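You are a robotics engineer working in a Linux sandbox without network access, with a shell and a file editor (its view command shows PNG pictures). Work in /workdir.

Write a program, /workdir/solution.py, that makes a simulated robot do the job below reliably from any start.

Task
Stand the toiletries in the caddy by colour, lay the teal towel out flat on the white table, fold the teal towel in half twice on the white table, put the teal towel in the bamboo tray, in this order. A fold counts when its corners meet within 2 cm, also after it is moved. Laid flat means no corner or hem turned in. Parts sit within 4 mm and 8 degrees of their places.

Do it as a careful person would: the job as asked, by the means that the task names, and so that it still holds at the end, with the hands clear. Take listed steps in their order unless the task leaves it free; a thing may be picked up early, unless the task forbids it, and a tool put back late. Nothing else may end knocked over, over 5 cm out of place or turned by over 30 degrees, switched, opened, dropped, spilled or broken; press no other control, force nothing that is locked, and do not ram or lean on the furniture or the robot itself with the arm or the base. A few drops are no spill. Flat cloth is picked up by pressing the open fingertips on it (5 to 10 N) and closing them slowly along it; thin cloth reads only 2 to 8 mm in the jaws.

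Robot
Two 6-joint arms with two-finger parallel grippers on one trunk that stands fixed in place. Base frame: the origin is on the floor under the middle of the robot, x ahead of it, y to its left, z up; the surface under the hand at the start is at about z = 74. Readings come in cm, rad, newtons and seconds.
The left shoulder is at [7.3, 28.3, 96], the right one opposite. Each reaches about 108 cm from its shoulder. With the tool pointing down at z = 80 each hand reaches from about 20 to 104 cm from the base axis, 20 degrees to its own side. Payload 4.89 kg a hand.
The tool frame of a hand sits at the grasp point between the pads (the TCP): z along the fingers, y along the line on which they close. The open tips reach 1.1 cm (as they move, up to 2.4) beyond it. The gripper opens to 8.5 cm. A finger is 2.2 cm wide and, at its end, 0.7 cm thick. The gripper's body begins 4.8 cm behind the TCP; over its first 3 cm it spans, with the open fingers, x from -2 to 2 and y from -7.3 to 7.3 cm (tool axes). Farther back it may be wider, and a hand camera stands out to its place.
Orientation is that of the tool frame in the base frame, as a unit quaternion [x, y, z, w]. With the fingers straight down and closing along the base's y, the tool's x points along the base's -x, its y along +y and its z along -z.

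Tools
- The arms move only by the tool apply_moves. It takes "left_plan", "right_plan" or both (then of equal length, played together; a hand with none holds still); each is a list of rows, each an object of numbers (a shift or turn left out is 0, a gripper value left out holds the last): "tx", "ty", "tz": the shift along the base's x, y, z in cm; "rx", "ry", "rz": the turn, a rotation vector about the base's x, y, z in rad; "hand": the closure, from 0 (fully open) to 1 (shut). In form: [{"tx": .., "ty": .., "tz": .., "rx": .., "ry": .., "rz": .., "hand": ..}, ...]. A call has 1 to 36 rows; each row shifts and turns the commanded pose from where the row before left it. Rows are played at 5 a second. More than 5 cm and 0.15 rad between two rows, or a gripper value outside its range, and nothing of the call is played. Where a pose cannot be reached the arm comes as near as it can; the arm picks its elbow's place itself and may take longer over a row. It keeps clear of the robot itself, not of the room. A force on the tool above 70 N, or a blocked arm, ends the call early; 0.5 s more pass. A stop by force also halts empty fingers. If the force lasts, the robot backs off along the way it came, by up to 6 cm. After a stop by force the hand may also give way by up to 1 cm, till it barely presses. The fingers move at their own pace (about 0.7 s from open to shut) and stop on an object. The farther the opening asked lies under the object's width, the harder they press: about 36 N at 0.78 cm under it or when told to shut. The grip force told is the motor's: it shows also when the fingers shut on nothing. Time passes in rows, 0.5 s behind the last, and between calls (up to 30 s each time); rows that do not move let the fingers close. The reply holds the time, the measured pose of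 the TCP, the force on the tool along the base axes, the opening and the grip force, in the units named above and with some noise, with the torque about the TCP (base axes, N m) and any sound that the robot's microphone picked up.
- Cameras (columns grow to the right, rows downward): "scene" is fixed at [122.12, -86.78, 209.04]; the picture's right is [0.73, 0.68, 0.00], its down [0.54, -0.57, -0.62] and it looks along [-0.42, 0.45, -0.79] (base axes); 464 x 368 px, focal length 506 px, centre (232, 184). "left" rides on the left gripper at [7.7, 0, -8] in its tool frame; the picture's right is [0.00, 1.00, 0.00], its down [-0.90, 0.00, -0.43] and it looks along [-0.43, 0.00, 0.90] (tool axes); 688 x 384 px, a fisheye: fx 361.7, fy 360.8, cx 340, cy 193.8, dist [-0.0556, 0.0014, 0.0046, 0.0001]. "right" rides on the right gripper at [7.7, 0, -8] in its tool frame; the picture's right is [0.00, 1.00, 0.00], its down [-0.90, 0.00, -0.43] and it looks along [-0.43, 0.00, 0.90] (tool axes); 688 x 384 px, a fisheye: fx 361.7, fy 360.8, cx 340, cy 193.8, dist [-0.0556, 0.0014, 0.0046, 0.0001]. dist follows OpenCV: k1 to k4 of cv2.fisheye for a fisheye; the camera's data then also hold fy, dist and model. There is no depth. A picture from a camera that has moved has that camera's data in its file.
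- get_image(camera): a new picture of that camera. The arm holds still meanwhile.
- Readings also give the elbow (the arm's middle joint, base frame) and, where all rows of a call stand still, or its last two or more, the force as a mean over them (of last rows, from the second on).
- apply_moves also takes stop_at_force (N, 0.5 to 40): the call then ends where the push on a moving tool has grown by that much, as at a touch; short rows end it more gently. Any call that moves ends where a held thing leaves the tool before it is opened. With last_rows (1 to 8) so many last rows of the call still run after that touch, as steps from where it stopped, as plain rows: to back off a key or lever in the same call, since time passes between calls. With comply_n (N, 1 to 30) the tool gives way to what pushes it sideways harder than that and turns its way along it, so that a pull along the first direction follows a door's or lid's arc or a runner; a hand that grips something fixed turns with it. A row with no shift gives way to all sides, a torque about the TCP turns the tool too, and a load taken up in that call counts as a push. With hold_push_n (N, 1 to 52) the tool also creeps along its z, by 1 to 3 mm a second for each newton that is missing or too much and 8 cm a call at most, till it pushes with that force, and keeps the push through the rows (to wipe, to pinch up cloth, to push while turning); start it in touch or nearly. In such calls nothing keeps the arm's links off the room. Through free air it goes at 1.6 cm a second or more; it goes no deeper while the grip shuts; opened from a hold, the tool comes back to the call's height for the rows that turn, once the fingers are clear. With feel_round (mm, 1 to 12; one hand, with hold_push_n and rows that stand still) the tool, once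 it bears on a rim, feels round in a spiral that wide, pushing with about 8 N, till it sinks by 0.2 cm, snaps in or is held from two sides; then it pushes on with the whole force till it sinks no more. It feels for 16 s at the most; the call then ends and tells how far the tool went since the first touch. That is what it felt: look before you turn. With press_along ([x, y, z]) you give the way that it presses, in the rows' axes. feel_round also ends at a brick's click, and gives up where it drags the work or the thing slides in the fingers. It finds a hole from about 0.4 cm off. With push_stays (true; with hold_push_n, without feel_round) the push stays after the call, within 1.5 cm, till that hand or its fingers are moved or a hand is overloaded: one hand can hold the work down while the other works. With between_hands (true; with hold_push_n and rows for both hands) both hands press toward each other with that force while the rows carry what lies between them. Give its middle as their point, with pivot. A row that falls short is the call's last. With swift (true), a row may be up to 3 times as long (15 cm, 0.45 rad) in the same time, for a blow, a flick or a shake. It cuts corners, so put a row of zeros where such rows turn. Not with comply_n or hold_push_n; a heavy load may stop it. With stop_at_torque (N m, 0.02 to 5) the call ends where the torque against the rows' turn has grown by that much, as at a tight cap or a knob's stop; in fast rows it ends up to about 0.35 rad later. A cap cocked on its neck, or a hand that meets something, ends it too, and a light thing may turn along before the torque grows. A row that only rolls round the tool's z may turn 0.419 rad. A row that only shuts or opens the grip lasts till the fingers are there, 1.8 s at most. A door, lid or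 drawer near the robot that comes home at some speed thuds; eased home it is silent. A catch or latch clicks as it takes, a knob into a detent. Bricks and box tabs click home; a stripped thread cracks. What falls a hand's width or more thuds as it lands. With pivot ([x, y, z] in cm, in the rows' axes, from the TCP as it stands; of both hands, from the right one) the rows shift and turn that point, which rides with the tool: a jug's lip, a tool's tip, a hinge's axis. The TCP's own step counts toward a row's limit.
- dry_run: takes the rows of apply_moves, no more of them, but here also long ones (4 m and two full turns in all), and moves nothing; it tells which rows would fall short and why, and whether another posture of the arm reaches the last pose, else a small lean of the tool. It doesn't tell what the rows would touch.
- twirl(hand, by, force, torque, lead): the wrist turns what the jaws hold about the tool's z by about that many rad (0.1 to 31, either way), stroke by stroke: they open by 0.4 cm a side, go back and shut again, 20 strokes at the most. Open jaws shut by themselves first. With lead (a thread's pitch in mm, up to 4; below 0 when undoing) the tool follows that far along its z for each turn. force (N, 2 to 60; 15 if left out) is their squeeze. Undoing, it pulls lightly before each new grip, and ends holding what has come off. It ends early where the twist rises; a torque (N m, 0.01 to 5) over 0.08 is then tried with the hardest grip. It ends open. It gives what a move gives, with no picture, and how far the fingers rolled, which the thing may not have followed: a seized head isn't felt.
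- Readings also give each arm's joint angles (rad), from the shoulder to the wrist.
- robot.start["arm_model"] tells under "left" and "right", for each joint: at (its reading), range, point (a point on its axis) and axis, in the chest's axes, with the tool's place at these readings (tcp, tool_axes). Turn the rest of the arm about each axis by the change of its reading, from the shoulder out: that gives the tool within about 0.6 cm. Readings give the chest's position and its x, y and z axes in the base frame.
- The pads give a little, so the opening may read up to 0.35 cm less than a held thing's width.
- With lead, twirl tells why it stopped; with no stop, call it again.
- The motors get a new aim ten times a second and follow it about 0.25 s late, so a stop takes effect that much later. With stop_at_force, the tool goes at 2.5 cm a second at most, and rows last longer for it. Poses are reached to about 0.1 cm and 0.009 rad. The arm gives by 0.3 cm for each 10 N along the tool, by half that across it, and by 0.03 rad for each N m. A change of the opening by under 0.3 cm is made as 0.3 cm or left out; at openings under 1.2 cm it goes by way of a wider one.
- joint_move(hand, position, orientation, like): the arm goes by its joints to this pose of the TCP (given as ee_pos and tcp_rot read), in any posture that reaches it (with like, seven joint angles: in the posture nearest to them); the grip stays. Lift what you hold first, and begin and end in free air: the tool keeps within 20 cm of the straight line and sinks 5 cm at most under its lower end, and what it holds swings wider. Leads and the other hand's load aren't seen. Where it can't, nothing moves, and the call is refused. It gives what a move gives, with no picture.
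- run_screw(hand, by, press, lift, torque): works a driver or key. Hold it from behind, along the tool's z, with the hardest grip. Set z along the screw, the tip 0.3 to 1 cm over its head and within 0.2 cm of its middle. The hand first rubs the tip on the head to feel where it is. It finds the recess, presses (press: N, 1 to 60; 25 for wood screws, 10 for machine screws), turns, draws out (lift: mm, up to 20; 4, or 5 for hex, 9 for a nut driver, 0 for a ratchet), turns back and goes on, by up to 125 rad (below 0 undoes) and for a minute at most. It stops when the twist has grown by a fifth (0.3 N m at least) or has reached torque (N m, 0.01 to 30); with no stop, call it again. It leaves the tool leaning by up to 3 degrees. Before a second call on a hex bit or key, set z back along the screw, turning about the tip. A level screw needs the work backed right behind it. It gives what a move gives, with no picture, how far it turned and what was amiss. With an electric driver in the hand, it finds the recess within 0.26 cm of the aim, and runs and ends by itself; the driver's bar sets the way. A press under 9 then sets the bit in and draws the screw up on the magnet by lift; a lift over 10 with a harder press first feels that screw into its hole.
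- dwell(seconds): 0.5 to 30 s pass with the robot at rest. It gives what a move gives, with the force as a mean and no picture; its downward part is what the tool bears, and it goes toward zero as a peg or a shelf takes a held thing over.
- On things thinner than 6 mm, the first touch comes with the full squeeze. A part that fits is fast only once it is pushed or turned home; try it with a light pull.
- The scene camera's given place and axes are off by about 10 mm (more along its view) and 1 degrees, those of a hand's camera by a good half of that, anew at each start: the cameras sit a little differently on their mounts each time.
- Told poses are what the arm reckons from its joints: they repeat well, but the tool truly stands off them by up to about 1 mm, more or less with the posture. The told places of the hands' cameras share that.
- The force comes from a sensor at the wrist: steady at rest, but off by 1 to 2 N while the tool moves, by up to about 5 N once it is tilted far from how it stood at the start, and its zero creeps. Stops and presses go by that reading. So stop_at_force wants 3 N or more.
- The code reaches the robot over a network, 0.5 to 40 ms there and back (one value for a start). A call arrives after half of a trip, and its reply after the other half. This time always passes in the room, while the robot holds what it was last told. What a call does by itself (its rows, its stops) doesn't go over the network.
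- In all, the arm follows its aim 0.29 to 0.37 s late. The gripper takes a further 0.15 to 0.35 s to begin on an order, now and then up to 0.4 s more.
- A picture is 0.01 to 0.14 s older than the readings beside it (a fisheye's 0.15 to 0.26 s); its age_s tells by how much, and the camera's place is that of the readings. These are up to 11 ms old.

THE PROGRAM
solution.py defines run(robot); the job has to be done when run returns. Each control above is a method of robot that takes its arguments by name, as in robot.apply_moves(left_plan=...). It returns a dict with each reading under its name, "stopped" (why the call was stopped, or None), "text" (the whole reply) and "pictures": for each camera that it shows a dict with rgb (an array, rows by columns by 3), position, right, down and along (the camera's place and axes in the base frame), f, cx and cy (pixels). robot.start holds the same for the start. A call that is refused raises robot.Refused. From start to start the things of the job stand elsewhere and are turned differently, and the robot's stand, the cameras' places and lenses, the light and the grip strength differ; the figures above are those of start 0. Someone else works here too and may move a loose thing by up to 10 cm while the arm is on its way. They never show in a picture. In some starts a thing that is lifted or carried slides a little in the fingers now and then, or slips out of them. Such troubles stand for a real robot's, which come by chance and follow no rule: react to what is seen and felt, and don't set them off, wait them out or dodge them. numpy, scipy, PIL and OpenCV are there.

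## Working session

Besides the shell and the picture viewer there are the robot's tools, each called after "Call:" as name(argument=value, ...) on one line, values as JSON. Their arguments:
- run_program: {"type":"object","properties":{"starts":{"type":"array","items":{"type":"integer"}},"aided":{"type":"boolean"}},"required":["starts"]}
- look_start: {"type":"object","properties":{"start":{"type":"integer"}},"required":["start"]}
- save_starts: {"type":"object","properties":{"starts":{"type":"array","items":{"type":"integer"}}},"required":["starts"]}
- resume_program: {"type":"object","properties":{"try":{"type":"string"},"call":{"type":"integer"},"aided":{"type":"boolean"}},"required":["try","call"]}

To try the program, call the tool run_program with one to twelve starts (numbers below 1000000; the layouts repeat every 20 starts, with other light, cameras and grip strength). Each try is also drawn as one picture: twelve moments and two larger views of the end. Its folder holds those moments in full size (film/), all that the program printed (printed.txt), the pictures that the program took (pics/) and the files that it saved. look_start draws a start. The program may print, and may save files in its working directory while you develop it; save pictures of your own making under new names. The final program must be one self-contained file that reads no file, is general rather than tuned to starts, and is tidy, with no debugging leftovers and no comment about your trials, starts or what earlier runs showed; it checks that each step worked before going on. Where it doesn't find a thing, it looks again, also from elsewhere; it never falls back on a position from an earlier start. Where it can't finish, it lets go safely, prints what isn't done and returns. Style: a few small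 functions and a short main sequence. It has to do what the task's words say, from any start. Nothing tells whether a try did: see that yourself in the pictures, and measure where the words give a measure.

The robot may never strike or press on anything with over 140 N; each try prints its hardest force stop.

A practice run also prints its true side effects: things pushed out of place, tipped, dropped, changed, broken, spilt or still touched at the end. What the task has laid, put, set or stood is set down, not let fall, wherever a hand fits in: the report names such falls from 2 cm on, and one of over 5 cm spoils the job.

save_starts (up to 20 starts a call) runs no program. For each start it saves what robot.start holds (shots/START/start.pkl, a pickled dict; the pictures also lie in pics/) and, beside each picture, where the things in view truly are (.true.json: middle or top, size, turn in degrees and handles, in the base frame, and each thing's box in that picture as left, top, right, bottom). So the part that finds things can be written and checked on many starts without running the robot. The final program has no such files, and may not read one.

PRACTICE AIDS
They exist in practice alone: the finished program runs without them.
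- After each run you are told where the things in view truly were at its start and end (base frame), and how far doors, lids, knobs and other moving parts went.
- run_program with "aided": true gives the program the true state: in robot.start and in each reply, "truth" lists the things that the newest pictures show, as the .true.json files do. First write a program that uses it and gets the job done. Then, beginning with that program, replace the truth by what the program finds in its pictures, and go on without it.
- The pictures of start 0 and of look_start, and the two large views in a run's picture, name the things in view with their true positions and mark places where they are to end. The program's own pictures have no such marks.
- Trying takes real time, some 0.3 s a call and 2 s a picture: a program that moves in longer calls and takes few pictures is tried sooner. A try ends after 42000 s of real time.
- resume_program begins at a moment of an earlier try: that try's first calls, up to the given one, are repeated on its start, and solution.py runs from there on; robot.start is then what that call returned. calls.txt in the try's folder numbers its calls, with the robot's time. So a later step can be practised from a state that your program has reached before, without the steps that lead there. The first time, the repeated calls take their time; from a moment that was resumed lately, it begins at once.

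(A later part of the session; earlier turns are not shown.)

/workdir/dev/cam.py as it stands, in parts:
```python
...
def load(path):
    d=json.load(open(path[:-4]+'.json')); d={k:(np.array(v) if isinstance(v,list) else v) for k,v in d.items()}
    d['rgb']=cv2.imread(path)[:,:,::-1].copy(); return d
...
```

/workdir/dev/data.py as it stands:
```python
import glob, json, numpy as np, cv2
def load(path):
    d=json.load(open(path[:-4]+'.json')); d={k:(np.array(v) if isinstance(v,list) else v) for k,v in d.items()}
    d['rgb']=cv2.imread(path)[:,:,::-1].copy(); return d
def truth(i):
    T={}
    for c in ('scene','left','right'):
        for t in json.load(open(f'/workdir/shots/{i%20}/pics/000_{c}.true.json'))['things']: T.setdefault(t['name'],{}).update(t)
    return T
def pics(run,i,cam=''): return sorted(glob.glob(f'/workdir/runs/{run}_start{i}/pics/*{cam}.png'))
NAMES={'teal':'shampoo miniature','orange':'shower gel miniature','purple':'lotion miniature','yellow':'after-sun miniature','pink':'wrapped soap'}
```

```bash
cd /workdir && cat dev/head.py dev/main_x7.py dev/dbg.py dev/build.sh dev/an5.py dev/an7.py
```

```text
import json, pickle, gzip
def which():
    c = _S['T']['caddy']['centre']
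    return int(np.argmin([norm(np.subtract(c[:2], p)) for p in _CADDIES]))
_X = {'on': False, 'u': 0.0, 'v': 1, 'order': [0, 1, 2, 3], 'id': '', 'par': {}}
def rec(tag, **more):
    t = _S['T']['teal towel']; C = towel_truth()[_X['order']]
    R = np.c_[turned(C[:, :2] - C[0, :2], -_X['u']) * [1, _X['v']], C[:, 2] - 74]
    log(tag, R.round(1).tolist(), t['lies_open'], t['top_z'], more or '')
    with open('rec.jsonl', 'a') as f: print(json.dumps(dict(id=_X['id'], call=_S['n'], tag=tag.strip(), R=R.round(2).tolist(), C=C.tolist(), u=float(_X['u']), open=t['lies_open'], top=t['top_z'], par=_X['par'], **more), default=lambda x: np.asarray(x).tolist()), file=f)
def keep(arms, view, hand, tag):
    with gzip.open(f"v_{_X['id']}_{tag}.pkz", 'wb') as f: pickle.dump(dict(pic=view.picture, mount=arms.mount[hand], C=towel_truth()[_X['order']], pose=dict(arms.pose), tray=arms.room.tray), f)
def DEBUG(arms, tag, hands, **more):
    if _X['on']:
        v = arms.look(hands[0], 0.5); rec(_X['on'] + tag.strip(), w=[arms.width(h) for h in hands], g=[arms.reply[h + '_grip_force'] for h in hands], pose=[arms.pose[h].round(2) for h in hands], **more); keep(arms, v, hands[0], _X['on'] + tag.strip())
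def box(cloth):
    r = cloth.rectangle()
    if r is None: r = cv2.boxPoints(cv2.minAreaRect(cloth.outline.astype(np.float32))).astype(float)
    return r
def frame_of(corners, length):
    k = min(range(2), key=lambda k: abs(sides(corners)[[k, k + 2]].mean() - length))
    a, b, c, d = np.roll(corners, -k, 0)
    return (a + d) / 2, (b + c) / 2, (a + b) / 2, (c + d) / 2
def run_in(room, across):
    way = room.tray[2] + np.pi / 2 * across
    return way + np.pi * (unit(way) @ (room.tray[:2] - (room.low + room.high) / 2) < 0)
def close_ups(arms, cloth, f):
    C = towel_truth()[_X['order']]; c = C[:2 if f == 1 else 4].mean(0); hand = LEFT if c[1] > 0 else RIGHT; yaw = heading(cloth.middle - c[:2])
    arms.travel({h: ASIDE[h] for h in BOTH if h != hand})
    for k, (turn, pitch, distance) in enumerate(((0, -0.4, 24), (0, 0.3, 22))[:1 if f == 1 else 2]):
        keep(arms, arms.inspect(hand, c, distance, wrap(yaw + turn), pitch, floor=80), hand, f'{f}close{k}')
def track(stage, centre, e, d0, d):
    if 'teal towel' not in _S['T']: return
    C = towel_truth()[:, :2] - centre
    if stage == 1: _X.update(order=sorted(range(4), key=lambda k: (C[k] @ e > 0, C[k] @ d0 < 0)), u=heading(-d), v=1); _X['o1'] = _X['order']
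    else:
        o = _X['o1']
        if C[o[0]] @ d0 < 0: o = o[2:] + o[:2]
        _X.update(order=[o[1], o[0], o[2], o[3]], u=heading(-d0), v=np.sign(turned(-d0, np.pi / 2) @ C.mean(0))); rec('2before', mid=float(C.mean(0) @ -d0)); _X['u'] = heading(-d)
def stretches(room, hang, breadth, here, extra, across=None):
    options = free_stretches(room, hang + 3, breadth); options = options[options[:, 3] > 3]; options[:, 3] = extra; options[:, 4] -= 0.1 * norm(options[:, :2] - here)
    if across is not None:
        h = run_in(room, across); goal = room.tray[:2] - (TRAY_SIZE[across] / 2 + 3 + 0.7 * (hang + 3)) * unit(h)
        mid = options[:, :2] + 8 * unit(options[:, 2]); h1 = heading(goal - mid)
        options[:, 4] -= 0.6 * (np.abs(wrap(h1 - options[:, 2])) + np.abs(wrap(h - h1)))
    return options
def fold_b(arms, cloth, X, stage, Q, closed):
    opening = Q['opening']
    p, q, m, n = frame_of(box(cloth), TOWEL[X if stage == 1 else 1 - X]); e = unit(heading(n - m)); u = unit(heading(q - p))
    points = [m + Q['inset'] * e, n - Q['inset'] * e] if norm(n - m) > 18 else [(m + n) / 2 - Q['hem'] * e * np.sign(e @ closed)]
    hang = norm(q - p) / 2 - opening / 2 + 0.5; z = LOW + hang + 2
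    options = stretches(arms.room, hang, norm(n - m), (m + n) / 2, 3, X if stage == 2 else None)
    plan = plan_lay(arms, points, heading(u) + np.pi / 2, opening, (options, heading(u), np.pi, 1.1, hang, (z + 0.5, z, TABLE_Z + 2.2)))
    if not plan: return None
    poses, ways = plan; hands = list(ways); w = ways[hands[0]]; d = unit(heading(w[-1] - w[3])); track(stage, (m + n) / 2, e, turned(d, w[0, 3] - w[3, 3]), d)
    if not pinch(arms, cloth, poses, opening, Q['force'], 40, Q['gap']): return False
    if stage == 2:
        DEBUG(arms, 'pinched', hands); arms.move({h: ways[h][:1] for h in hands}, step=2.0); arms.robot.dwell(seconds=1.0); u2 = _X['u']; _X['u'] += w[0, 3] - w[3, 3]; DEBUG(arms, 'up', hands); _X['u'] = u2
    arms.move({h: ways[h][:4] for h in hands}, step=2.5)
    if len(hands) == 2 and holds_cloth(arms, hands) and stage == 1: stretch(arms)
    ways = {h: ways[h] + posed((arms.pose[h] - ways[h][3])[:2]) for h in hands}
    arms.robot.dwell(seconds=1.0); arms.move({h: ways[h][4:] for h in hands}, step=1.5); DEBUG(arms, 'down', hands)
    held = holds_cloth(arms, hands); release(arms, hands, 3.4)
    return held and d
def fold_f(arms, cloth, X, Q, closed):
    opening, gap = Q['opening'], Q['gap']; inset = opening / 2 + 0.7 + Q['margin']; reach = inset + opening / 2
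    p, q, m, n = frame_of(box(cloth), TOWEL[1 - X]); L = norm(q - p); a = L / 2 - 1.25; L2 = L - reach - a; apex = TABLE_Z + L2 + 0.5; z = LOW + L - reach + 1.5
    options = stretches(arms.room, a + 2, norm(n - m), (m + n) / 2, Q['extra'], X); best = unit(options[options[:, 4].argmax(), 2]); plan = None
    for p, q in sorted([(p, q), (q, p)], key=lambda pq: (pq[0] - pq[1]) @ best):
        u = unit(heading(q - p)); e = turned(u, np.pi / 2); half = norm(n - m) / 2 - Q['side']
        points = [p + inset * u + s * half * e for s in ((1, -1) if X else (0,))]
        plan = plan_lay(arms, points, heading(u) + np.pi / 2, opening, (options, heading(u), 2 * np.pi, 0, a + 2, (z, z, apex)))
        if plan: break
    if not plan: return None
    poses, ways = plan; hands = list(ways); w = ways[hands[0]]; d = unit(heading(w[-1] - w[3])); track(2, (m + n) / 2, e, u, d); truth = 'teal towel' in _S['T']
    mid = lambda: np.mean([arms.pose[h][:3] for h in hands], 0)
    side = (towel_truth()[_X['order']][2:, :2].mean(0) - p) @ e if truth else 0
    if not pinch(arms, cloth, poses, opening, Q['force'], 40, gap): return False
    u2 = _X['u']; _X['u'] = heading(-u); DEBUG(arms, 'pinched', hands); _X['u'] = u2
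    arms.move({h: ways[h][:4] for h in hands}, step=2.5); arms.robot.dwell(seconds=1.5); DEBUG(arms, 'up', hands)
    arms.move({h: ways[h][4:] for h in hands}, step=1.8); DEBUG(arms, 'half', hands)
    end = towel_truth()[_X['order']][:2, :2].mean(0) - side * turned(d, np.pi / 2) if truth else mid()[:2] - (a + 3) * d
    now = mid(); log('   end', turned(end - now[:2], -heading(d)), a)
    if norm(end + (a + 3) * d - now[:2]) > 8: end = now[:2] - (a + 3) * d
    top, goal = lifted(end + (a + 1.4) * d, apex), lifted(end + (reach - max(gap, 0.8) / 2) * d, TABLE_Z + 3.2)
    s = np.linspace(0, 1, 6); k = Q['arc']; path = top + np.c_[(1 - k) * s + k * np.sin(s * np.pi / 2), (1 - k) * s + k * np.sin(s * np.pi / 2), (1 - k) * s + k * (1 - np.cos(s * np.pi / 2))] * (goal - top)
    arms.move({h: arms.pose[h] + posed((path - now)[:, :2], (path - now)[:, 2]) for h in hands}, step=1.5); DEBUG(arms, 'down', hands, end=end)
    widths = [gap] * 3 + list(np.linspace(max(gap + 0.4, 1.2), opening + 0.4, int(1.5 * opening) + 2))
    if Q['smooth']:
        for h in hands: arms.move({h: [at_height(arms.pose[h], TABLE_Z + 1.4)]}, step=0.4, stop_at_force=3.5)
        arms.grip(hands, widths, -Q['smooth'] * d, hold_push_n=3, press_along=[0, 0, -1])
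    else:
        arms.move({h: [at_height(arms.pose[h], TABLE_Z + 2.5)] for h in hands}); arms.grip(hands, widths, -0.5 * d)
    arms.grip(hands, widths[-1:]); log('   opened at', [arms.pose[h][2] for h in hands]); arms.move({h: way_out(arms.pose[h]) for h in hands}, step=2.0)
    return d
def scoop_pose(A, yaw, w, roll):
    axes = tool_axes(posed([0, 0], 0, yaw, 0, roll))
    return np.r_[A - np.sign(roll) * w / 2 * axes[:, 1] + 1.3 * (w / OPEN) ** 2.5 * axes[:, 2], yaw, 0, roll]
def stroke(arms, hand, poses, widths):
    rows, arms.aim[hand] = arms.rows(hand, poses); arms.pose[hand] = np.array(poses[-1])
    for r, w in zip(rows, list(widths[1:]) + [widths[-1]]): r['hand'] = closure(w)
    arms.note(arms.robot.apply_moves(**{hand + '_plan': rows}), [hand])
def scoop_way(A, yaw, sense, floor, opening, gap, R):
    widths = np.r_[opening, np.linspace(opening, gap, int((opening - gap) / 0.33) + 1)]; shape = np.maximum(widths, 1.0)
    rolls = np.minimum(np.arcsin(np.clip((A[2] - floor - 0.12) / (shape + 0.7), 0.02, 1)), R)
    return np.array([scoop_pose(A, yaw, w, sense * r) for w, r in zip(shape, rolls)]), widths
def carry(arms, cloth, closed, across, Q):
    room = arms.room; deep = Q['d']; opening = deep + 1.0
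    tray = find_tray(room, [arms.inspect(RIGHT, lifted(room.tray[:2], TABLE_Z), 40)]); room.tray = room.tray if tray is None else tray
    c = box(cloth); k = max(range(4), key=lambda k: unit(heading(c[k - 1] + c[k] - c[k - 2] - c[k - 3])) @ closed)
    front, back = (c[k - 1] + c[k]) / 2, (c[k - 2] + c[k - 3]) / 2; h0 = heading(front - back)
    rel = turned(cloth.outline - front, -h0); near = (np.abs(rel[:, 1]) < 1.5) & (rel[:, 0] > -4)
    if near.any(): front = front + rel[near, 0].max() * unit(h0)
    length = norm(front - back); inset = deep - 0.4; arm = 0.7 * length - inset; h2 = run_in(room, across); half = TRAY_SIZE[across] / 2; A = lifted(front - deep * unit(h0), 75.7); found = []
    for style in (Q['path'], 'hang' if Q['path'] == 'drag' else 'drag'):
      for R in [r for r in (0.8, 0.6, 0.35) if r <= Q['R']]:
        for sense, turn in itertools.product((1, -1), (0, 1, -1)):
            yaw = h0 + sense * np.pi / 2 + 2 * np.pi * turn; poses = scoop_way(A, yaw, sense, TABLE_Z, opening, 0, R)[0]
            if min(arms.clearance({RIGHT: np.array([raised(poses[0], 8), poses[0]])}, opening, ASIDE), arms.clearance({RIGHT: poses[[-2, -1]]}, 1.5, ASIDE)) < 0.3: continue
            if style == 'drag':
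                t0 = front - 0.7 * length * unit(h0); t1 = room.tray[:2] - (half + 3 + 0.7 * length) * unit(h2)
                h1 = h0 + wrap(heading(t1 - t0) - h0) * (norm(t1 - t0) > 3); h3 = h1 + wrap(h2 - h1); goal = room.tray[:2] + (length / 2 - inset - 0.5) * unit(h3)
                z = 77.5; pts = [[*(t0 + arm * unit(a)), z, a] for a in np.linspace(h0, h1, 9)] + [[*(t1 + arm * unit(a)), z, a] for a in np.linspace(h1, h3, 9)]
                pts = np.array(pts + [[*(t1 + (arm + 1) * unit(h3)), 80, h3], [*(goal - 4 * unit(h3)), 80, h3], [*goal, 77.2, h3]])
                way = posed(pts[:, :2], pts[:, 2], pts[:, 3] - h0 + yaw, 0, sense * R); gap = min(arms.clearance({RIGHT: way}, 2, ASIDE), 2)
                if gap > 0.3: found.append((gap - 0.01 * abs(yaw), style, R, sense, yaw, way, h3))
            else:
                hang = length - deep + 0.5; z = LOW + hang + 4.5; extra = Q['extra']
                options = np.array([[*(room.tray[:2] + (length / 2 - inset - hang - extra) * unit(h)), wrap(h), extra, 0] for h in (h2, h2 + np.pi)])
                ways = plan_drawing(arms, {RIGHT: poses[-1]}, options, h0, 2 * np.pi, R / 0.65, hang, (z, z, 77.2))
                if ways: w = ways[RIGHT]; found.append((-abs(w[-1, 3] - yaw) - 0.01 * abs(yaw), style, R, sense, yaw, np.vstack([w[:4], raised(w[3], -3), w[4:] - np.outer([1.8, 0.75, 0], posed([0, 0], 1))]), h0 + w[-1, 3] - yaw))
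        if found: break
      if found: break
    if not found: return None
    _, style, R, sense, yaw, way, h3 = max(found, key=lambda f: f[0]); log('   carryplan', style, R, way[[0, -1]].round(1).tolist()); _X['u'] = h0 + np.pi
    if 'teal towel' in _S['T']: rec('3before', style=style, roll=R, turn=h3 - h0)
    first = scoop_pose(A, yaw, opening, sense * 0.03)
    arms.travel({RIGHT: at_height(first, HOVER), LEFT: ASIDE[LEFT]}, floor=HOVER + 3, width=opening)
    if cloth.drift(table_view(arms, RIGHT), first[:2])[1] > 70: return False
    arms.move({RIGHT: [at_height(first, 79)]}); arms.move({RIGHT: [raised(first, -0.8)]}, step=0.3, stop_at_force=5)
    A[2] += arms.pose[RIGHT][2] - first[2]; log('   stack', A[2] - 74, arms.force(RIGHT)); A[2] = min(A[2], 76.3) - Q['press']
    poses, widths = scoop_way(A, yaw, sense, TABLE_Z, opening, Q['gap'], R)
    arms.move({RIGHT: [scoop_pose(A, yaw, opening, r) for r in np.linspace(sense * 0.03, poses[0, 5], 4)]}); f0 = arms.force(RIGHT)
    stroke(arms, RIGHT, poses, widths); arms.grip([RIGHT], widths[-1:]); DEBUG(arms, 'pinched', [RIGHT], f=[f0, arms.force(RIGHT)], stack=A[2] - 74)
    cut = 18 if style == 'drag' else 5
    arms.move({RIGHT: [raised(arms.pose[RIGHT], 1.2), *way[:cut]]}, step=2.0); _X['u'] = h3 + np.pi; arms.robot.dwell(seconds=1.0); DEBUG(arms, 'runin', [RIGHT])
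    arms.move({RIGHT: way[cut:]}, step=1.5)
    B = lifted(way[-1, :2] - 0.4 * unit(h3), A[2] + 0.5 + Q['press']); poses, widths = scoop_way(B, way[-1, 3], sense, TRAY_FLOOR + 0.1, opening - 0.3, Q['gap'], R)
    arms.move({RIGHT: [raised(poses[-1], 0.4 * (Q['release'] == 'plain'))]}, step=0.7); DEBUG(arms, 'in', [RIGHT], f=arms.force(RIGHT))
    if Q['release'] == 'plain': release(arms, [RIGHT], 3.4)
    else:
        stroke(arms, RIGHT, poses[::-1], widths[::-1]); log('   reversed', arms.force(RIGHT), arms.reply['stopped']); arms.move({RIGHT: way_out(arms.pose[RIGHT])}, step=2.0)
    return unit(h3)
N = 84
def params(i):
    pick = lambda j, opts: opts[np.random.default_rng(j + 100 * (i % 7)).permutation(12)[i // 7 % 12] % len(opts)]
    kind = ('FY', 'BYc', 'FX', 'BYh', 'FY', 'BX', 'FX')[i % 7]
    Q2 = (dict(opening=pick(1, (5, 6.5, 8)), force=pick(2, (6, 10)), gap=pick(3, (1.25, 1.7)), inset=2.6, hem=3.2 * (kind == 'BYh')) if kind[0] == 'B' else
          dict(opening=pick(1, (4.6, 6)), force=pick(2, (7, 10)), gap=pick(3, (0, 1.25, 1.25, 1.6)), margin=pick(4, (0.3, 1.3)), side=pick(5, (2.4, 4)), extra=3, arc=pick(6, (0, 0.5)), smooth=pick(7, (0, 0.5, 0.5))))
    return dict(kind=kind, X=int(kind[1] == 'X'), Q1=dict(opening=4.6, force=7, inset=1.8, gap=0), Q2=Q2,
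                Q3=dict(d=pick(10, (2.2, 3.2, 4.5, 6.5)), R=pick(11, (0.35, 0.8)), gap=pick(12, (0, 1.25)), path=pick(13, ('drag', 'hang')), release=pick(14, ('plain', 'reverse')), extra=1.5, press=0.1))
def cycle(arms, i):
    let_go_at = np.zeros((0, 2)); P = params(i); _X.update(on=False, id=i, par=P); log('PAR', i, P); X = P['X']
    for tries in range(14):
        cloth = see_towel(arms); r = cloth.rectangle(); log('SEEN', _S['T']['teal towel']['lies_open'], None if r is None else sides(r))
        if r is not None and (np.sort(sides(r)) > np.repeat(TOWEL, 2) - 1.0 - 0.8 * (tries > 3)).all(): break
        let_go_at = spread(arms, cloth, let_go_at, tries)
    else: return
    u = None; _X['order'] = [0, 1, 2, 3]; rec('0done', box=sides(r).round(1), tries=tries)
    for f, z in ((1, 74.7), (2, 75.2), (3, 75.7)):
        _X['on'] = str(f)
        for _ in range(2):
            Q = P[f'Q{f}']; v = carry(arms, cloth, u, X, Q) if f == 3 else fold_f(arms, cloth, X, Q, u) if f == 2 and P['kind'][0] == 'F' else fold_b(arms, cloth, X, f, Q, u)
            cloth = see_towel(arms, z); rec(f'{f}done' if v is not False and v is not None else f'{f}failed', area=round(cloth.area), box=sides(box(cloth)).round(1), rect=cloth.rectangle() is not None)
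            np.save(f'o_{i}_{f}.npy', cloth.outline)
            if v is not False: break
        if v is None or v is False: return
        u = v; C = towel_truth()[_X['order']][:, :2]
        if f == 1 and max(norm(C[0] - C[1]), norm(C[2] - C[3])) > 3 or f == 2 and np.ptp(C, axis=0).max() > 8: return
        if f > 1: close_ups(arms, cloth, f)
def run(robot):
    arms = Arms(robot, Room()); room = arms.room
    survey(arms); n = which()
    try: stand_toiletries(arms)
    except Trouble as e: log('TROUBLE', e)
    room.posts.pop("towel", None)
    for k in range(N // 12):
        try: cycle(arms, (n + 8) % 20 % 12 + 12 * k)
        except Exception as e: log('TROUBLE', _tb.format_exc()); release(arms, BOTH)
        if _time.time() - _S['t0'] > 9000: break


# ---- dev only
import time as _time, traceback as _tb
np.set_printoptions(precision=2, suppress=True, linewidth=220)
_NAMES = {'teal': 'shampoo miniature', 'orange': 'shower gel miniature', 'purple': 'lotion miniature', 'yellow': 'after-sun miniature', 'pink': 'wrapped soap'}
_S = {'T': {}, 't': 0, 'n': 0, 't0': _time.time(), 'pic': 0}
class _Spy:
    def __init__(s, r):
        s._r = r; s.start = r.start; s.Refused = r.Refused; s._note(r.start)
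    def _note(s, rep):
        if isinstance(rep, dict):
            _S['t'] = rep.get('time', _S['t'])
            for t in rep.get('truth') or []: _S['T'].setdefault(t['name'], {}).update(t)
    def __getattr__(s, k):
        f = getattr(s._r, k)
        def g(*a, **kw):
            rep = f(*a, **kw); _S['n'] += 1; s._note(rep)
            if k == 'apply_moves' and rep.get('stopped') and 'stop_at_force' not in kw: log('!! stopped', rep['stopped'])
            return rep
        return g
def log(*a):
    with open('log.txt', 'a') as f: print(f"{_S['n']}/{_S['t']:.0f}", *[(np.round(x, 2) if isinstance(x, float) else [int(v) for v in x] if isinstance(x, list) and x and isinstance(x[0], np.integer) else x) for x in a], file=f)
def caddy_error(c):
    t = _S['T'].get('caddy')
    return t and np.r_[c[:2] - t['centre'][:2], np.degrees(wrap(c[2] - np.radians(t['yaw'])))]
def item_error(it):
    t = _S['T'].get(_NAMES[it.name])
    return t and (str(np.round(it.middle() - t['centre'], 2)) + (f" tilt{t['tilt']}" if t['tilt'] else ''))
def truth_offset(name):
    t, c = _S['T'].get(_NAMES[name]), _S['T'].get('caddy')
    return t and c and (np.r_[turned(np.subtract(t['centre'][:2], c['centre'][:2]), -np.radians(c['yaw'])) - [PLACES[name], 0], t['foot_top_z'][0] - 74], t['tilt'], (t['yaw'] - c['yaw']) % 180 if name == 'pink' else '')
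def towel_truth():
    t = _S['T'].get('teal towel')
    return t and np.array(t['own_corners'])
_run = run
def run(robot):
    try: _run(_Spy(robot))
    except Exception: log(_tb.format_exc()); print('EXC', _tb.format_exc()[-300:])
    log('wall', round(_time.time() - _S['t0']))
#!/bin/sh
# usage: build.sh [extra files]  -> solution.py ; also dev/lib.py (sources only)
cd /workdir; cat src/*.py > dev/lib.py; cat src/*.py "$@" > solution.py
import json,glob,sys,numpy as np,itertools
np.set_printoptions(precision=1,suppress=True,linewidth=220)
def load(run):
    D={}
    for f in glob.glob(f'/workdir/runs/{run}_start*/rec.jsonl'):
        s=int(f.split('start')[1].split('/')[0])
        for l in open(f):
            r=json.loads(l); r['R']=np.array(r['R']); r['s']=s; D.setdefault((r['id'],s),{'par':r['par'],'s':s})[r['tag']]=r
    return dict(sorted(D.items()))
def f(a): return ' '.join(f'{x:4.1f}' for x in np.ravel(a))
def worst(R,d=2): return max(np.linalg.norm((a-b)[:d]) for a,b in itertools.combinations(R,2))
import sys; sys.path.insert(0,'/workdir/dev')
from an5 import *
D=load(sys.argv[1]); what=sys.argv[2]
def g(a): return ' '.join(f'{x:.1f}' for x in np.ravel(a))
def b1(r): R=r['R']; return g((R[1]-R[0])[:2])+'|'+g((R[3]-R[2])[:2])
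def b2(r): R=r['R']; return g(R[1:,0])+'|'+g(R[1:,1])
def zz(r): R=r['R']; return g(R[0,2]-R[1:,2])+'|'+g(R[1:,1])
if what=='1':
    for X in (0,1):
        A=np.array([np.r_[(d['1done']['R'][1]-d['1done']['R'][0])[:2],(d['1done']['R'][3]-d['1done']['R'][2])[:2]] for d in D.values() if '1done' in d and d['par']['X']==X])
        print(X,len(A),A.mean(0),A.std(0),np.sort(np.maximum(np.hypot(*A[:,:2].T),np.hypot(*A[:,2:].T))))
    print(np.bincount([d['0done']['tries'] for d in D.values()]),len(D))
for (i,s),d in D.items():
    P=d['par']; Q=P['Q2']
    if what==P['kind'] and '2done' in d:
        b=d['2before']['R']; pre=g([b[1,0]-b[0,0],b[2,0]-b[3,0],b[1,1]-b[0,1],b[2,1]-b[3,1]])
        if what[0]=='B': print(i,Q['opening'],Q['force'],Q['gap'],'g',g(d['2pinched']['g']),'pre',pre,'UP',zz(d['2up']),'DN',b2(d['2down']),'END',b2(d['2done']),'W',g(worst(d['2done']['R'])))
        else: print(i,*[Q[k] for k in ('opening','force','gap','margin','side','arc','smooth')],'g',g(d['2pinched']['g'] if Q['gap'] else d['2pinched']['w']),'pre',pre,'H',g(d['2half']['R'][1,:2]),'DN',g(d['2down']['R'][1:,0]),'END',b2(d['2done']),'W',g(worst(d['2done']['R'])))
```

```bash
cd /workdir && python dev/an7.py 015 BX; python dev/an7.py 015 1; cat dev/main_x5.py | head -90; ls runs | sed 's/_start.*//' | uniq -c
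```

```text
5 5 10 1.7 g 0.0 0.7 pre 0.7 0.6 -0.9 -1.7 UP 1.0 1.0 1.0|0.2 5.4 7.0 DN 1.2 12.2 12.6|-0.1 -0.2 1.4 END 1.3 12.2 12.6|-0.1 -0.2 1.4 W 12.7
12 5 6 1.25 g 0.6 1.9 pre 0.6 0.8 -1.1 -1.2 UP 0.4 0.4 0.3|-0.7 -1.3 0.4 DN 0.5 19.7 19.3|-0.8 -4.7 -2.9 END 0.5 19.7 19.3|-0.8 -4.7 -2.9 W 20.2
19 6.5 6 1.25 g 10.6 7.5 pre -0.1 0.1 -1.0 -1.1 UP 2.3 2.5 1.9|-2.0 -2.4 -1.7 DN 4.3 4.7 3.6|-1.8 -2.8 -1.5 END 4.2 4.7 3.6|-1.9 -2.8 -1.5 W 5.4
26 8 10 1.25 g 5.1 4.1 pre -0.0 0.3 -1.0 -1.1 UP 0.6 0.8 0.0|-0.7 -0.7 -0.1 DN 1.9 2.5 1.0|-0.6 -0.9 0.2 END 1.9 2.4 1.0|-0.7 -1.0 0.1 W 2.6
33 5 6 1.7 g 0.0 1.2 pre 0.6 0.8 -0.8 -1.5 UP 0.3 0.3 -0.4|-0.7 -1.2 0.4 DN -0.3 18.4 18.9|-0.7 -19.7 -17.8 END -0.3 19.5 19.9|-0.8 -19.9 -18.1 W 27.9
47 6.5 10 1.25 g 11.0 6.5 pre -0.0 0.3 -1.0 -0.8 UP 0.6 0.5 -1.2|-0.8 0.1 1.7 DN 2.5 2.8 0.6|-0.7 0.1 2.2 END 2.5 2.9 0.6|-0.7 0.1 2.2 W 3.4
54 8 6 1.25 g 3.3 3.3 pre 0.3 0.2 -1.0 -0.7 UP 0.3 0.7 -0.6|-0.6 -0.8 -0.0 DN 1.4 2.2 0.7|-0.1 -0.8 0.3 END 1.4 2.2 0.7|-0.1 -0.9 0.3 W 2.4
61 6.5 6 1.7 g 0.8 2.4 pre 0.1 -0.0 -0.8 -1.2 UP 0.7 0.4 -0.7|-0.7 -0.6 0.8 DN 2.3 2.5 1.0|-0.8 -0.3 1.1 END 2.2 2.5 1.0|-0.8 -0.4 0.9 W 2.5
0 37 [ 1.7 -0.1  1.6 -0.1] [1.2 0.4 1.2 0.4] [0.5 0.8 1.  1.  1.  1.  1.  1.1 1.1 1.1 1.2 1.2 1.2 1.2 1.2 1.3 1.4 1.4 1.4 1.5 1.6 2.1 2.3 2.7 2.7 2.9 3.4 3.4 3.5 3.5 3.5 3.6 3.6 3.6 3.7 3.8 4.6]
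1 25 [0.9 0.1 0.8 0.1] [0.3 0.4 0.4 0.4] [0.6 0.7 0.9 0.9 0.9 0.9 1.  1.  1.  1.  1.  1.  1.1 1.1 1.1 1.2 1.2 1.3 1.3 1.4 1.5 1.5 1.6 1.7 1.8]
[ 0  2  2 12 15 13  4  3  4  2  5] 62
import json
def which():
    c = _S['T']['caddy']['centre']
    return int(np.argmin([norm(np.subtract(c[:2], p)) for p in _CADDIES]))
_X = {'on': False, 'u': 0.0, 'v': 1, 'order': [0, 1, 2, 3], 'id': '', 'par': {}}
def rec(tag, **more):
    t = _S['T']['teal towel']; C = towel_truth()[_X['order']]
    R = np.c_[turned(C[:, :2] - C[0, :2], -_X['u']) * [1, _X['v']], C[:, 2] - 74]
    log(tag, R.round(1).tolist(), t['lies_open'], t['top_z'], more or '')
    with open('rec.jsonl', 'a') as f: print(json.dumps(dict(id=_X['id'], call=_S['n'], tag=tag.strip(), R=R.round(2).tolist(), C=C.tolist(), u=float(_X['u']), open=t['lies_open'], top=t['top_z'], par=_X['par'], **more), default=lambda x: np.asarray(x).tolist()), file=f)
def DEBUG(arms, tag, hands):
    if _X['on']:
        arms.look(hands[0], 0.5); arms.robot.get_image(camera='scene'); rec(_X['on'] + tag.strip(), w=[arms.width(h) for h in hands])
def box(cloth):
    r = cloth.rectangle()
    if r is None: r = cv2.boxPoints(cv2.minAreaRect(cloth.outline.astype(np.float32))).astype(float)
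    return r
def frame_of(corners, length):
    k = min(range(2), key=lambda k: abs(sides(corners)[[k, k + 2]].mean() - length))
    a, b, c, d = np.roll(corners, -k, 0)
    return (a + d) / 2, (b + c) / 2, (a + b) / 2, (c + d) / 2
def sweep(arms, hands, u, opening, z, length, roll=0.0):
    arms.grip(hands, np.linspace(1.2, opening, int(opening) + 1))
    plans = {}; u3 = lifted(u, 0); z = z - 1.3 * (opening / OPEN) ** 2.5
    for hand in hands:
        p = arms.pose[hand]; z1 = z + (opening / 2 + 0.35) * np.sin(roll)
        path = sampled([[np.r_[p[:3], 0], np.r_[p[:2], z1, roll], np.r_[p[:2] + length * u, z1, roll]]], 0.9)[0][1:]
        path = np.vstack([path, np.linspace(path[-1], np.r_[path[-1, :2], z + 9, 0], 6)[1:]])
        rows, (tcp, axes) = [], arms.aim[hand]
        for q in path:
            A = Rotation.from_rotvec(q[3] * np.cross(-UP, u3)).as_matrix() @ tool_axes(p); T = q[:3] - TIP * A[:, 2]
            rows.append(dict(zip(("tx", "ty", "tz", "rx", "ry", "rz"), np.r_[T - tcp, Rotation.from_matrix(A @ axes.T).as_rotvec()].tolist()))); tcp, axes = T, A
        plans[hand + '_plan'] = rows; arms.aim[hand] = tcp, axes
    n = max(map(len, plans.values()))
    for rows in plans.values(): rows += [{'tx': 0.0}] * (n - len(rows))
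    arms.note(arms.robot.apply_moves(**plans), hands)
def fold_b(arms, cloth, length, P):
    opening = 4.6
    p, q, m, n = frame_of(box(cloth), length); e = unit(heading(n - m)); u = unit(heading(q - p))
    points = [m + 1.8 * e, n - 1.8 * e]
    hang = norm(q - p) / 2 - opening / 2 + 0.5; z = LOW + hang + 2
    options = free_stretches(arms.room, hang + 3, norm(n - m)); options[:, 3] = np.minimum(options[:, 3], 3); options[:, 4] -= 0.1 * norm(options[:, :2] - (m + n) / 2)
    plan = plan_lay(arms, points, heading(u) + np.pi / 2, opening, (options, heading(u), np.pi, hang, (z, z, LOW + 0.5)))
    if not plan: return None
    poses, ways = plan; hands = list(ways); w = ways[hands[0]]; d = unit(heading(w[5] - w[3])); d0 = turned(d, w[0, 3] - w[3, 3])
    poses = {h: poses[h] - np.r_[P['shift'] * d0, 0, 0, 0] for h in hands}
    if 'teal towel' in _S['T']:
        C = towel_truth()[:, :2] - (m + n) / 2; _X['order'] = sorted(range(4), key=lambda k: (C[k] @ e > 0, C[k] @ d0 < 0)); _X['u'] = heading(-d); _X['v'] = 1
    if not pinch(arms, cloth, poses, opening): return False
    arms.move({h: ways[h][:4] for h in hands}, step=2.5)
    if holds_cloth(arms, hands): stretch(arms)
    arms.robot.dwell(seconds=1.5)
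    arms.move({h: ways[h][4:] + np.r_[(arms.pose[h] - ways[h][3])[:2], 0, 0, 0] for h in hands}, step=2.0)
    held = holds_cloth(arms, hands); DEBUG(arms, 'down', hands)
    if P['sq1']: sweep(arms, hands, d, 3.0, P['sq1'], 1.5 + 2.3 + 2)
    else: release(arms, hands, opening)
    return held and d
def hem_corners(cloth, closed):
    two = sorted(box(cloth), key=lambda c: c @ closed)[:2]; out = []
    for c in two:
        k = min(cloth.corners, key=lambda k: norm(cloth.outline[k] - c)); out.append(cloth.outline[k] - 0.25 * cloth.inward[k] if norm(cloth.outline[k] - c) < 2.5 else c)
    return out
def run_in(room, across):
    way = room.tray[2] + np.pi / 2 * across
    return way + np.pi * (unit(way) @ (room.tray[:2] - (room.low + room.high) / 2) < 0)
def fold_a(arms, cloth, closed, two, P):
    inset, opening = P['grip2']; plans = []; reach = inset + opening / 2 + 0.3; hem = hem_corners(cloth, closed); room = arms.room
    for a, b in (hem, hem[::-1]):
        u = unit(heading(b - a)); n = turned(u, np.pi / 2); n *= np.sign(n @ closed); grips = []
        for lat in ((1.8, 17.5) if two else (P['lat'],)):
            p, q = a + inset * u + lat * n, b - reach * u + lat * n
            s = np.array([0, 0.03, 0.25, 0.45, 0.55, 0.75, 0.9, 1])
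            z = LOW + 1.3 * s + 0.9 * np.minimum(s, 1 - s) * norm(q - p) + 1.5 * (s > 0) * (s < 0.4)
            grips.append(variants(lifted(p + s[:, None] * (q - p), z), heading(n)))
        goal = room.tray[:2] - (22 if two else 31) * unit(run_in(room, two))
        plans += [(sum(abs(w[0, 4]) for w in ways.values()) + 0.1 * u @ unit(heading(goal - b)), ways, u, n, b) for ways in assign(arms, grips, opening)[:1]]
    if not plans: return None
    _, ways, u, n, b = min(plans, key=lambda p: p[0]); hands = list(ways)
    if 'teal towel' in _S['T']:
        o = _X['order']; C = towel_truth()[:, :2]
        if norm(C[o[0]] - b) > norm(C[o[2]] - b): o = o[2:] + o[:2]
        _X.update(order=[o[0], o[1], o[3], o[2]], u=heading(u), v=-np.sign(turned(u, np.pi / 2) @ n)); rec('2before', hem=np.array(hem), b=b)
    if not pinch(arms, cloth, {h: ways[h][0] for h in hands}, opening, 8, 40): return False
    DEBUG(arms, 'pinched', hands)
    arms.move({h: ways[h][2:5] for h in hands}, step=2.5)
    arms.move({h: ways[h][5:] for h in hands}, step=1.5); DEBUG(arms, 'down', hands)
    sweep(arms, hands, u, P['open2'], P['z2'], P['open2'] / 2 + reach + 1.5, P['roll'] * (not two)); DEBUG(arms, 'swept', hands)
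    spot = b - 1.3 * u + 1.3 * n
    for ways in assign(arms, [variants([[*spot, LOW], [*spot, HOVER]], heading(u))], 0)[:1]:
        (h, w), = ways.items(); arms.travel({k: w[1] if k == h else ASIDE[k] for k in BOTH}, floor=HOVER + 3, width=0)
      1 003
      1 004
      3 005
     12 006
     12 007
     10 008
      1 009
      1 010
     12 011
     12 012
     12 013
     12 014
     12 015
```

```bash
cd /workdir && cat dev/vw.py dev/t_7.py dev/t_m.py; python - <<'E'
import json,glob
f=sorted(glob.glob('/workdir/shots/0/pics/*.true.json'))[0]
for t in json.load(open(f)) if isinstance(json.load(open(f)),list) else json.load(open(f)).get('things',[]):
    if 'towel' in t['name'] or 'tray' in t['name']: print(t)
E
ls runs/015_start32 | head -30; cat runs/015_start32/printed.txt | head; ls runs/015_start32/film
```

```text
import sys,gzip,pickle,glob,numpy as np,cv2
sys.path.insert(0,'/workdir/dev')
import lib
run=sys.argv[1]; out=[]
for a in sys.argv[2:]:
    p=glob.glob(f'/workdir/runs/{run}_start*/v_{a}.pkz')[0]; d=pickle.load(gzip.open(p)); v=lib.View(d['pic'],d['mount'])
    im=np.ascontiguousarray(d['pic']['rgb'][...,::-1])
    for k,c in enumerate(v.project(d['C'])): cv2.circle(im,tuple(int(x) for x in c),3,[(0,0,255),(0,200,255),(0,255,0),(255,0,255)][k],1)
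    cv2.putText(im,a,(50,20),0,.6,(0,0,255),2); out.append(im)
while len(out)%2: out.append(out[0]*0)
cv2.imwrite('/workdir/dev/m.png',np.vstack([np.hstack(out[i:i+2]) for i in range(0,len(out),2)]))
import sys; sys.path.insert(0,'/workdir/dev')
from t_m import *
G['DEBUG']=lambda *a,**k: None
def chk(s,**k):
    for v in k.values():
        assert len(v)<=36
        for r in v[1:]: assert norm([r['tx'],r['ty'],r['tz']])<5 and norm([r['rx'],r['ry'],r['rz']])<.15, r
    return s.a.reply
Rob.apply_moves=chk
G['log']=lambda *a: L.append(a[1:3]) if 'carryplan' in a[0] else None
for k in map(int,sys.argv[1:]):
    a=Mock(k); out=[]; t0=time.time(); L=[]
    for j,ang in enumerate((0,.8,1.57,0.3,1.2,2.4,1.8)):
        P=params(k*7+j); X=P['X']
        c=np.array([58,-3]); d=fold_b(a.home(),FC(c,np.array([41,27.5]),ang),X,1,P['Q1'],None); out.append(d is not None)
        if d is None: continue
        c=np.mean([a.pose[h][:2] for h in BOTH],0)-d*[7,10][X]; cl=FC(c,np.array([[13.7,41],[20.5,27.5]][X]),heading(d))
        u=fold_b(a.home(),cl,X,2,P['Q2'],d) if P['kind'][0]=='B' else fold_f(a.home(),cl,X,P['Q2'],d); out.append(u is not None)
        if u is None: continue
        c=np.mean([a.pose[h][:2] for h in BOTH if a.pose[h][2]<100],0)
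        v=carry(a.home(),FC(c-u*([10,7] if P['kind'][0]=='B' else [-7,-3])[X],np.array([[20,14],[13,20.5]][X]),heading(u)),u,X,P['Q3']); out.append(v is not None)
    print(k,''.join('.x'[not o] for o in out),round(time.time()-t0,1),L)
import sys, time; sys.path.insert(0,'/workdir/dev')
from data import truth
src=open('/workdir/solution.py').read(); G={}; exec(src,G); globals().update({k:v for k,v in G.items() if not k.startswith('__')})
G['log']=lambda *a: V and print(*a); G['DEBUG']=lambda *a: None; V=0
class Rob:
    Refused=KeyError
    def __init__(s,a): s.a=a
    def dwell(s,**k): return s.a.reply
    def apply_moves(s,**k): assert all(len(v)<=36 for v in k.values()); return s.a.reply
    def dry_run(s,**k): return {'text':''}
class Mock(Arms):
    def __init__(s,i):
        T=truth(i); room=s.room=Room(); tb=s.tb=np.array(T['white table']['top'][:2]); room.low,room.high=tb-[34,59],tb+[34,59]
        set_caddy(room,np.r_[T['caddy']['centre'][:2],np.radians(T['caddy']['yaw'])]); room.posts['vase']=np.array([[*(tb+[25,45]),7,89.5]])
        room.tray=np.r_[tb+[-15,-37.5],0]; room.posts['tray']=tray_posts(room.tray)
        for k in SIZES: remember(room,k,seat(room,k))
        s.pose={h:np.array(ASIDE[h],float) for h in BOTH}; s.robot=Rob(s); s.aim={h:(np.zeros(3),np.eye(3)) for h in BOTH}
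        s.reply={'stopped':None,**{h+k:v for h in BOTH for k,v in (('_gripper_width',.6),('_force',[0,0,0]))}}
    def move(s,ways,*a,**k):
        for h in ways: s.pose[h]=np.array(ways[h][-1],float)
    def grip(s,*a,**k): pass
    def note(s,*a): [s.pose[h].__setitem__(2,85) for h in a[1]]
    def look(s,*a): pass
    def home(s): s.travel(WATCHING,width=OPEN); return s
class FC:
    def __init__(s,c,size,ang): s.r=np.array(c)+turned(np.array([[1,1],[-1,1],[-1,-1],[1,-1]])*size/2,ang)
    def rectangle(s): return s.r
    corners=range(4); inward=np.zeros((4,2))
    outline=property(lambda s: s.r)
    def drift(s,*a): return np.zeros(2),0
G['table_view']=lambda *a: None
G['find_tray']=lambda *a: None
{'name': 'teal towel', 'centre': [53.4, -20.9, 76.0], 'corners': [[62.3, -14.1, 75.2], [47.6, -11.0, 74.5], [45.0, -33.8, 74.7], [53.5, -34.4, 74.3]], 'top_z': 79.2, 'own_corners': [[47.6, -11.0, 74.5], [45.4, -21.9, 74.6], [45.0, -33.8, 74.7], [49.4, -13.0, 79.0]], 'lies_open': 0.28, 'box': [-44, 0, 59, 147]}
{'name': 'bamboo tray', 'top': [55.0, -47.5, 74.5], 'size': [20.6, 27.6], 'yaw': -90.0}
{'name': 'bamboo tray', 'centre': [55.0, -47.5, 75.2], 'size': [22.0, 29.0, 2.4], 'yaw': -90.0, 'tilt': 0, 'foot_top_z': [74.0, 76.4], 'box': [-46, 59, -2, 180]}
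calls.txt
film
film.png
log.txt
o_0_1.npy
o_0_2.npy
o_12_1.npy
o_12_2.npy
o_24_1.npy
o_36_1.npy
o_36_2.npy
o_36_3.npy
o_48_1.npy
o_48_2.npy
o_60_1.npy
o_60_2.npy
o_60_3.npy
pics
printed.txt
rec.jsonl
solution.py
v_0_1down.pkz
v_0_2down.pkz
v_0_2half.pkz
v_0_2pinched.pkz
v_0_2up.pkz
v_12_1down.pkz
v_12_2down.pkz
v_12_2pinched.pkz
v_12_2up.pkz
00_0s.png
01_63s.png
02_156s.png
03_246s.png
04_395s.png
05_605s.png
06_940s.png
07_1159s.png
08_1433s.png
09_1764s.png
10_2413s.png
11_2677s.png
```

```bash
cd /workdir && python dev/vw.py 015 54_2close0 54_2close1 26_2close0 26_2close1 54_2down 54_2up 54_3close0 54_3close1
```

```text
(no output)
```

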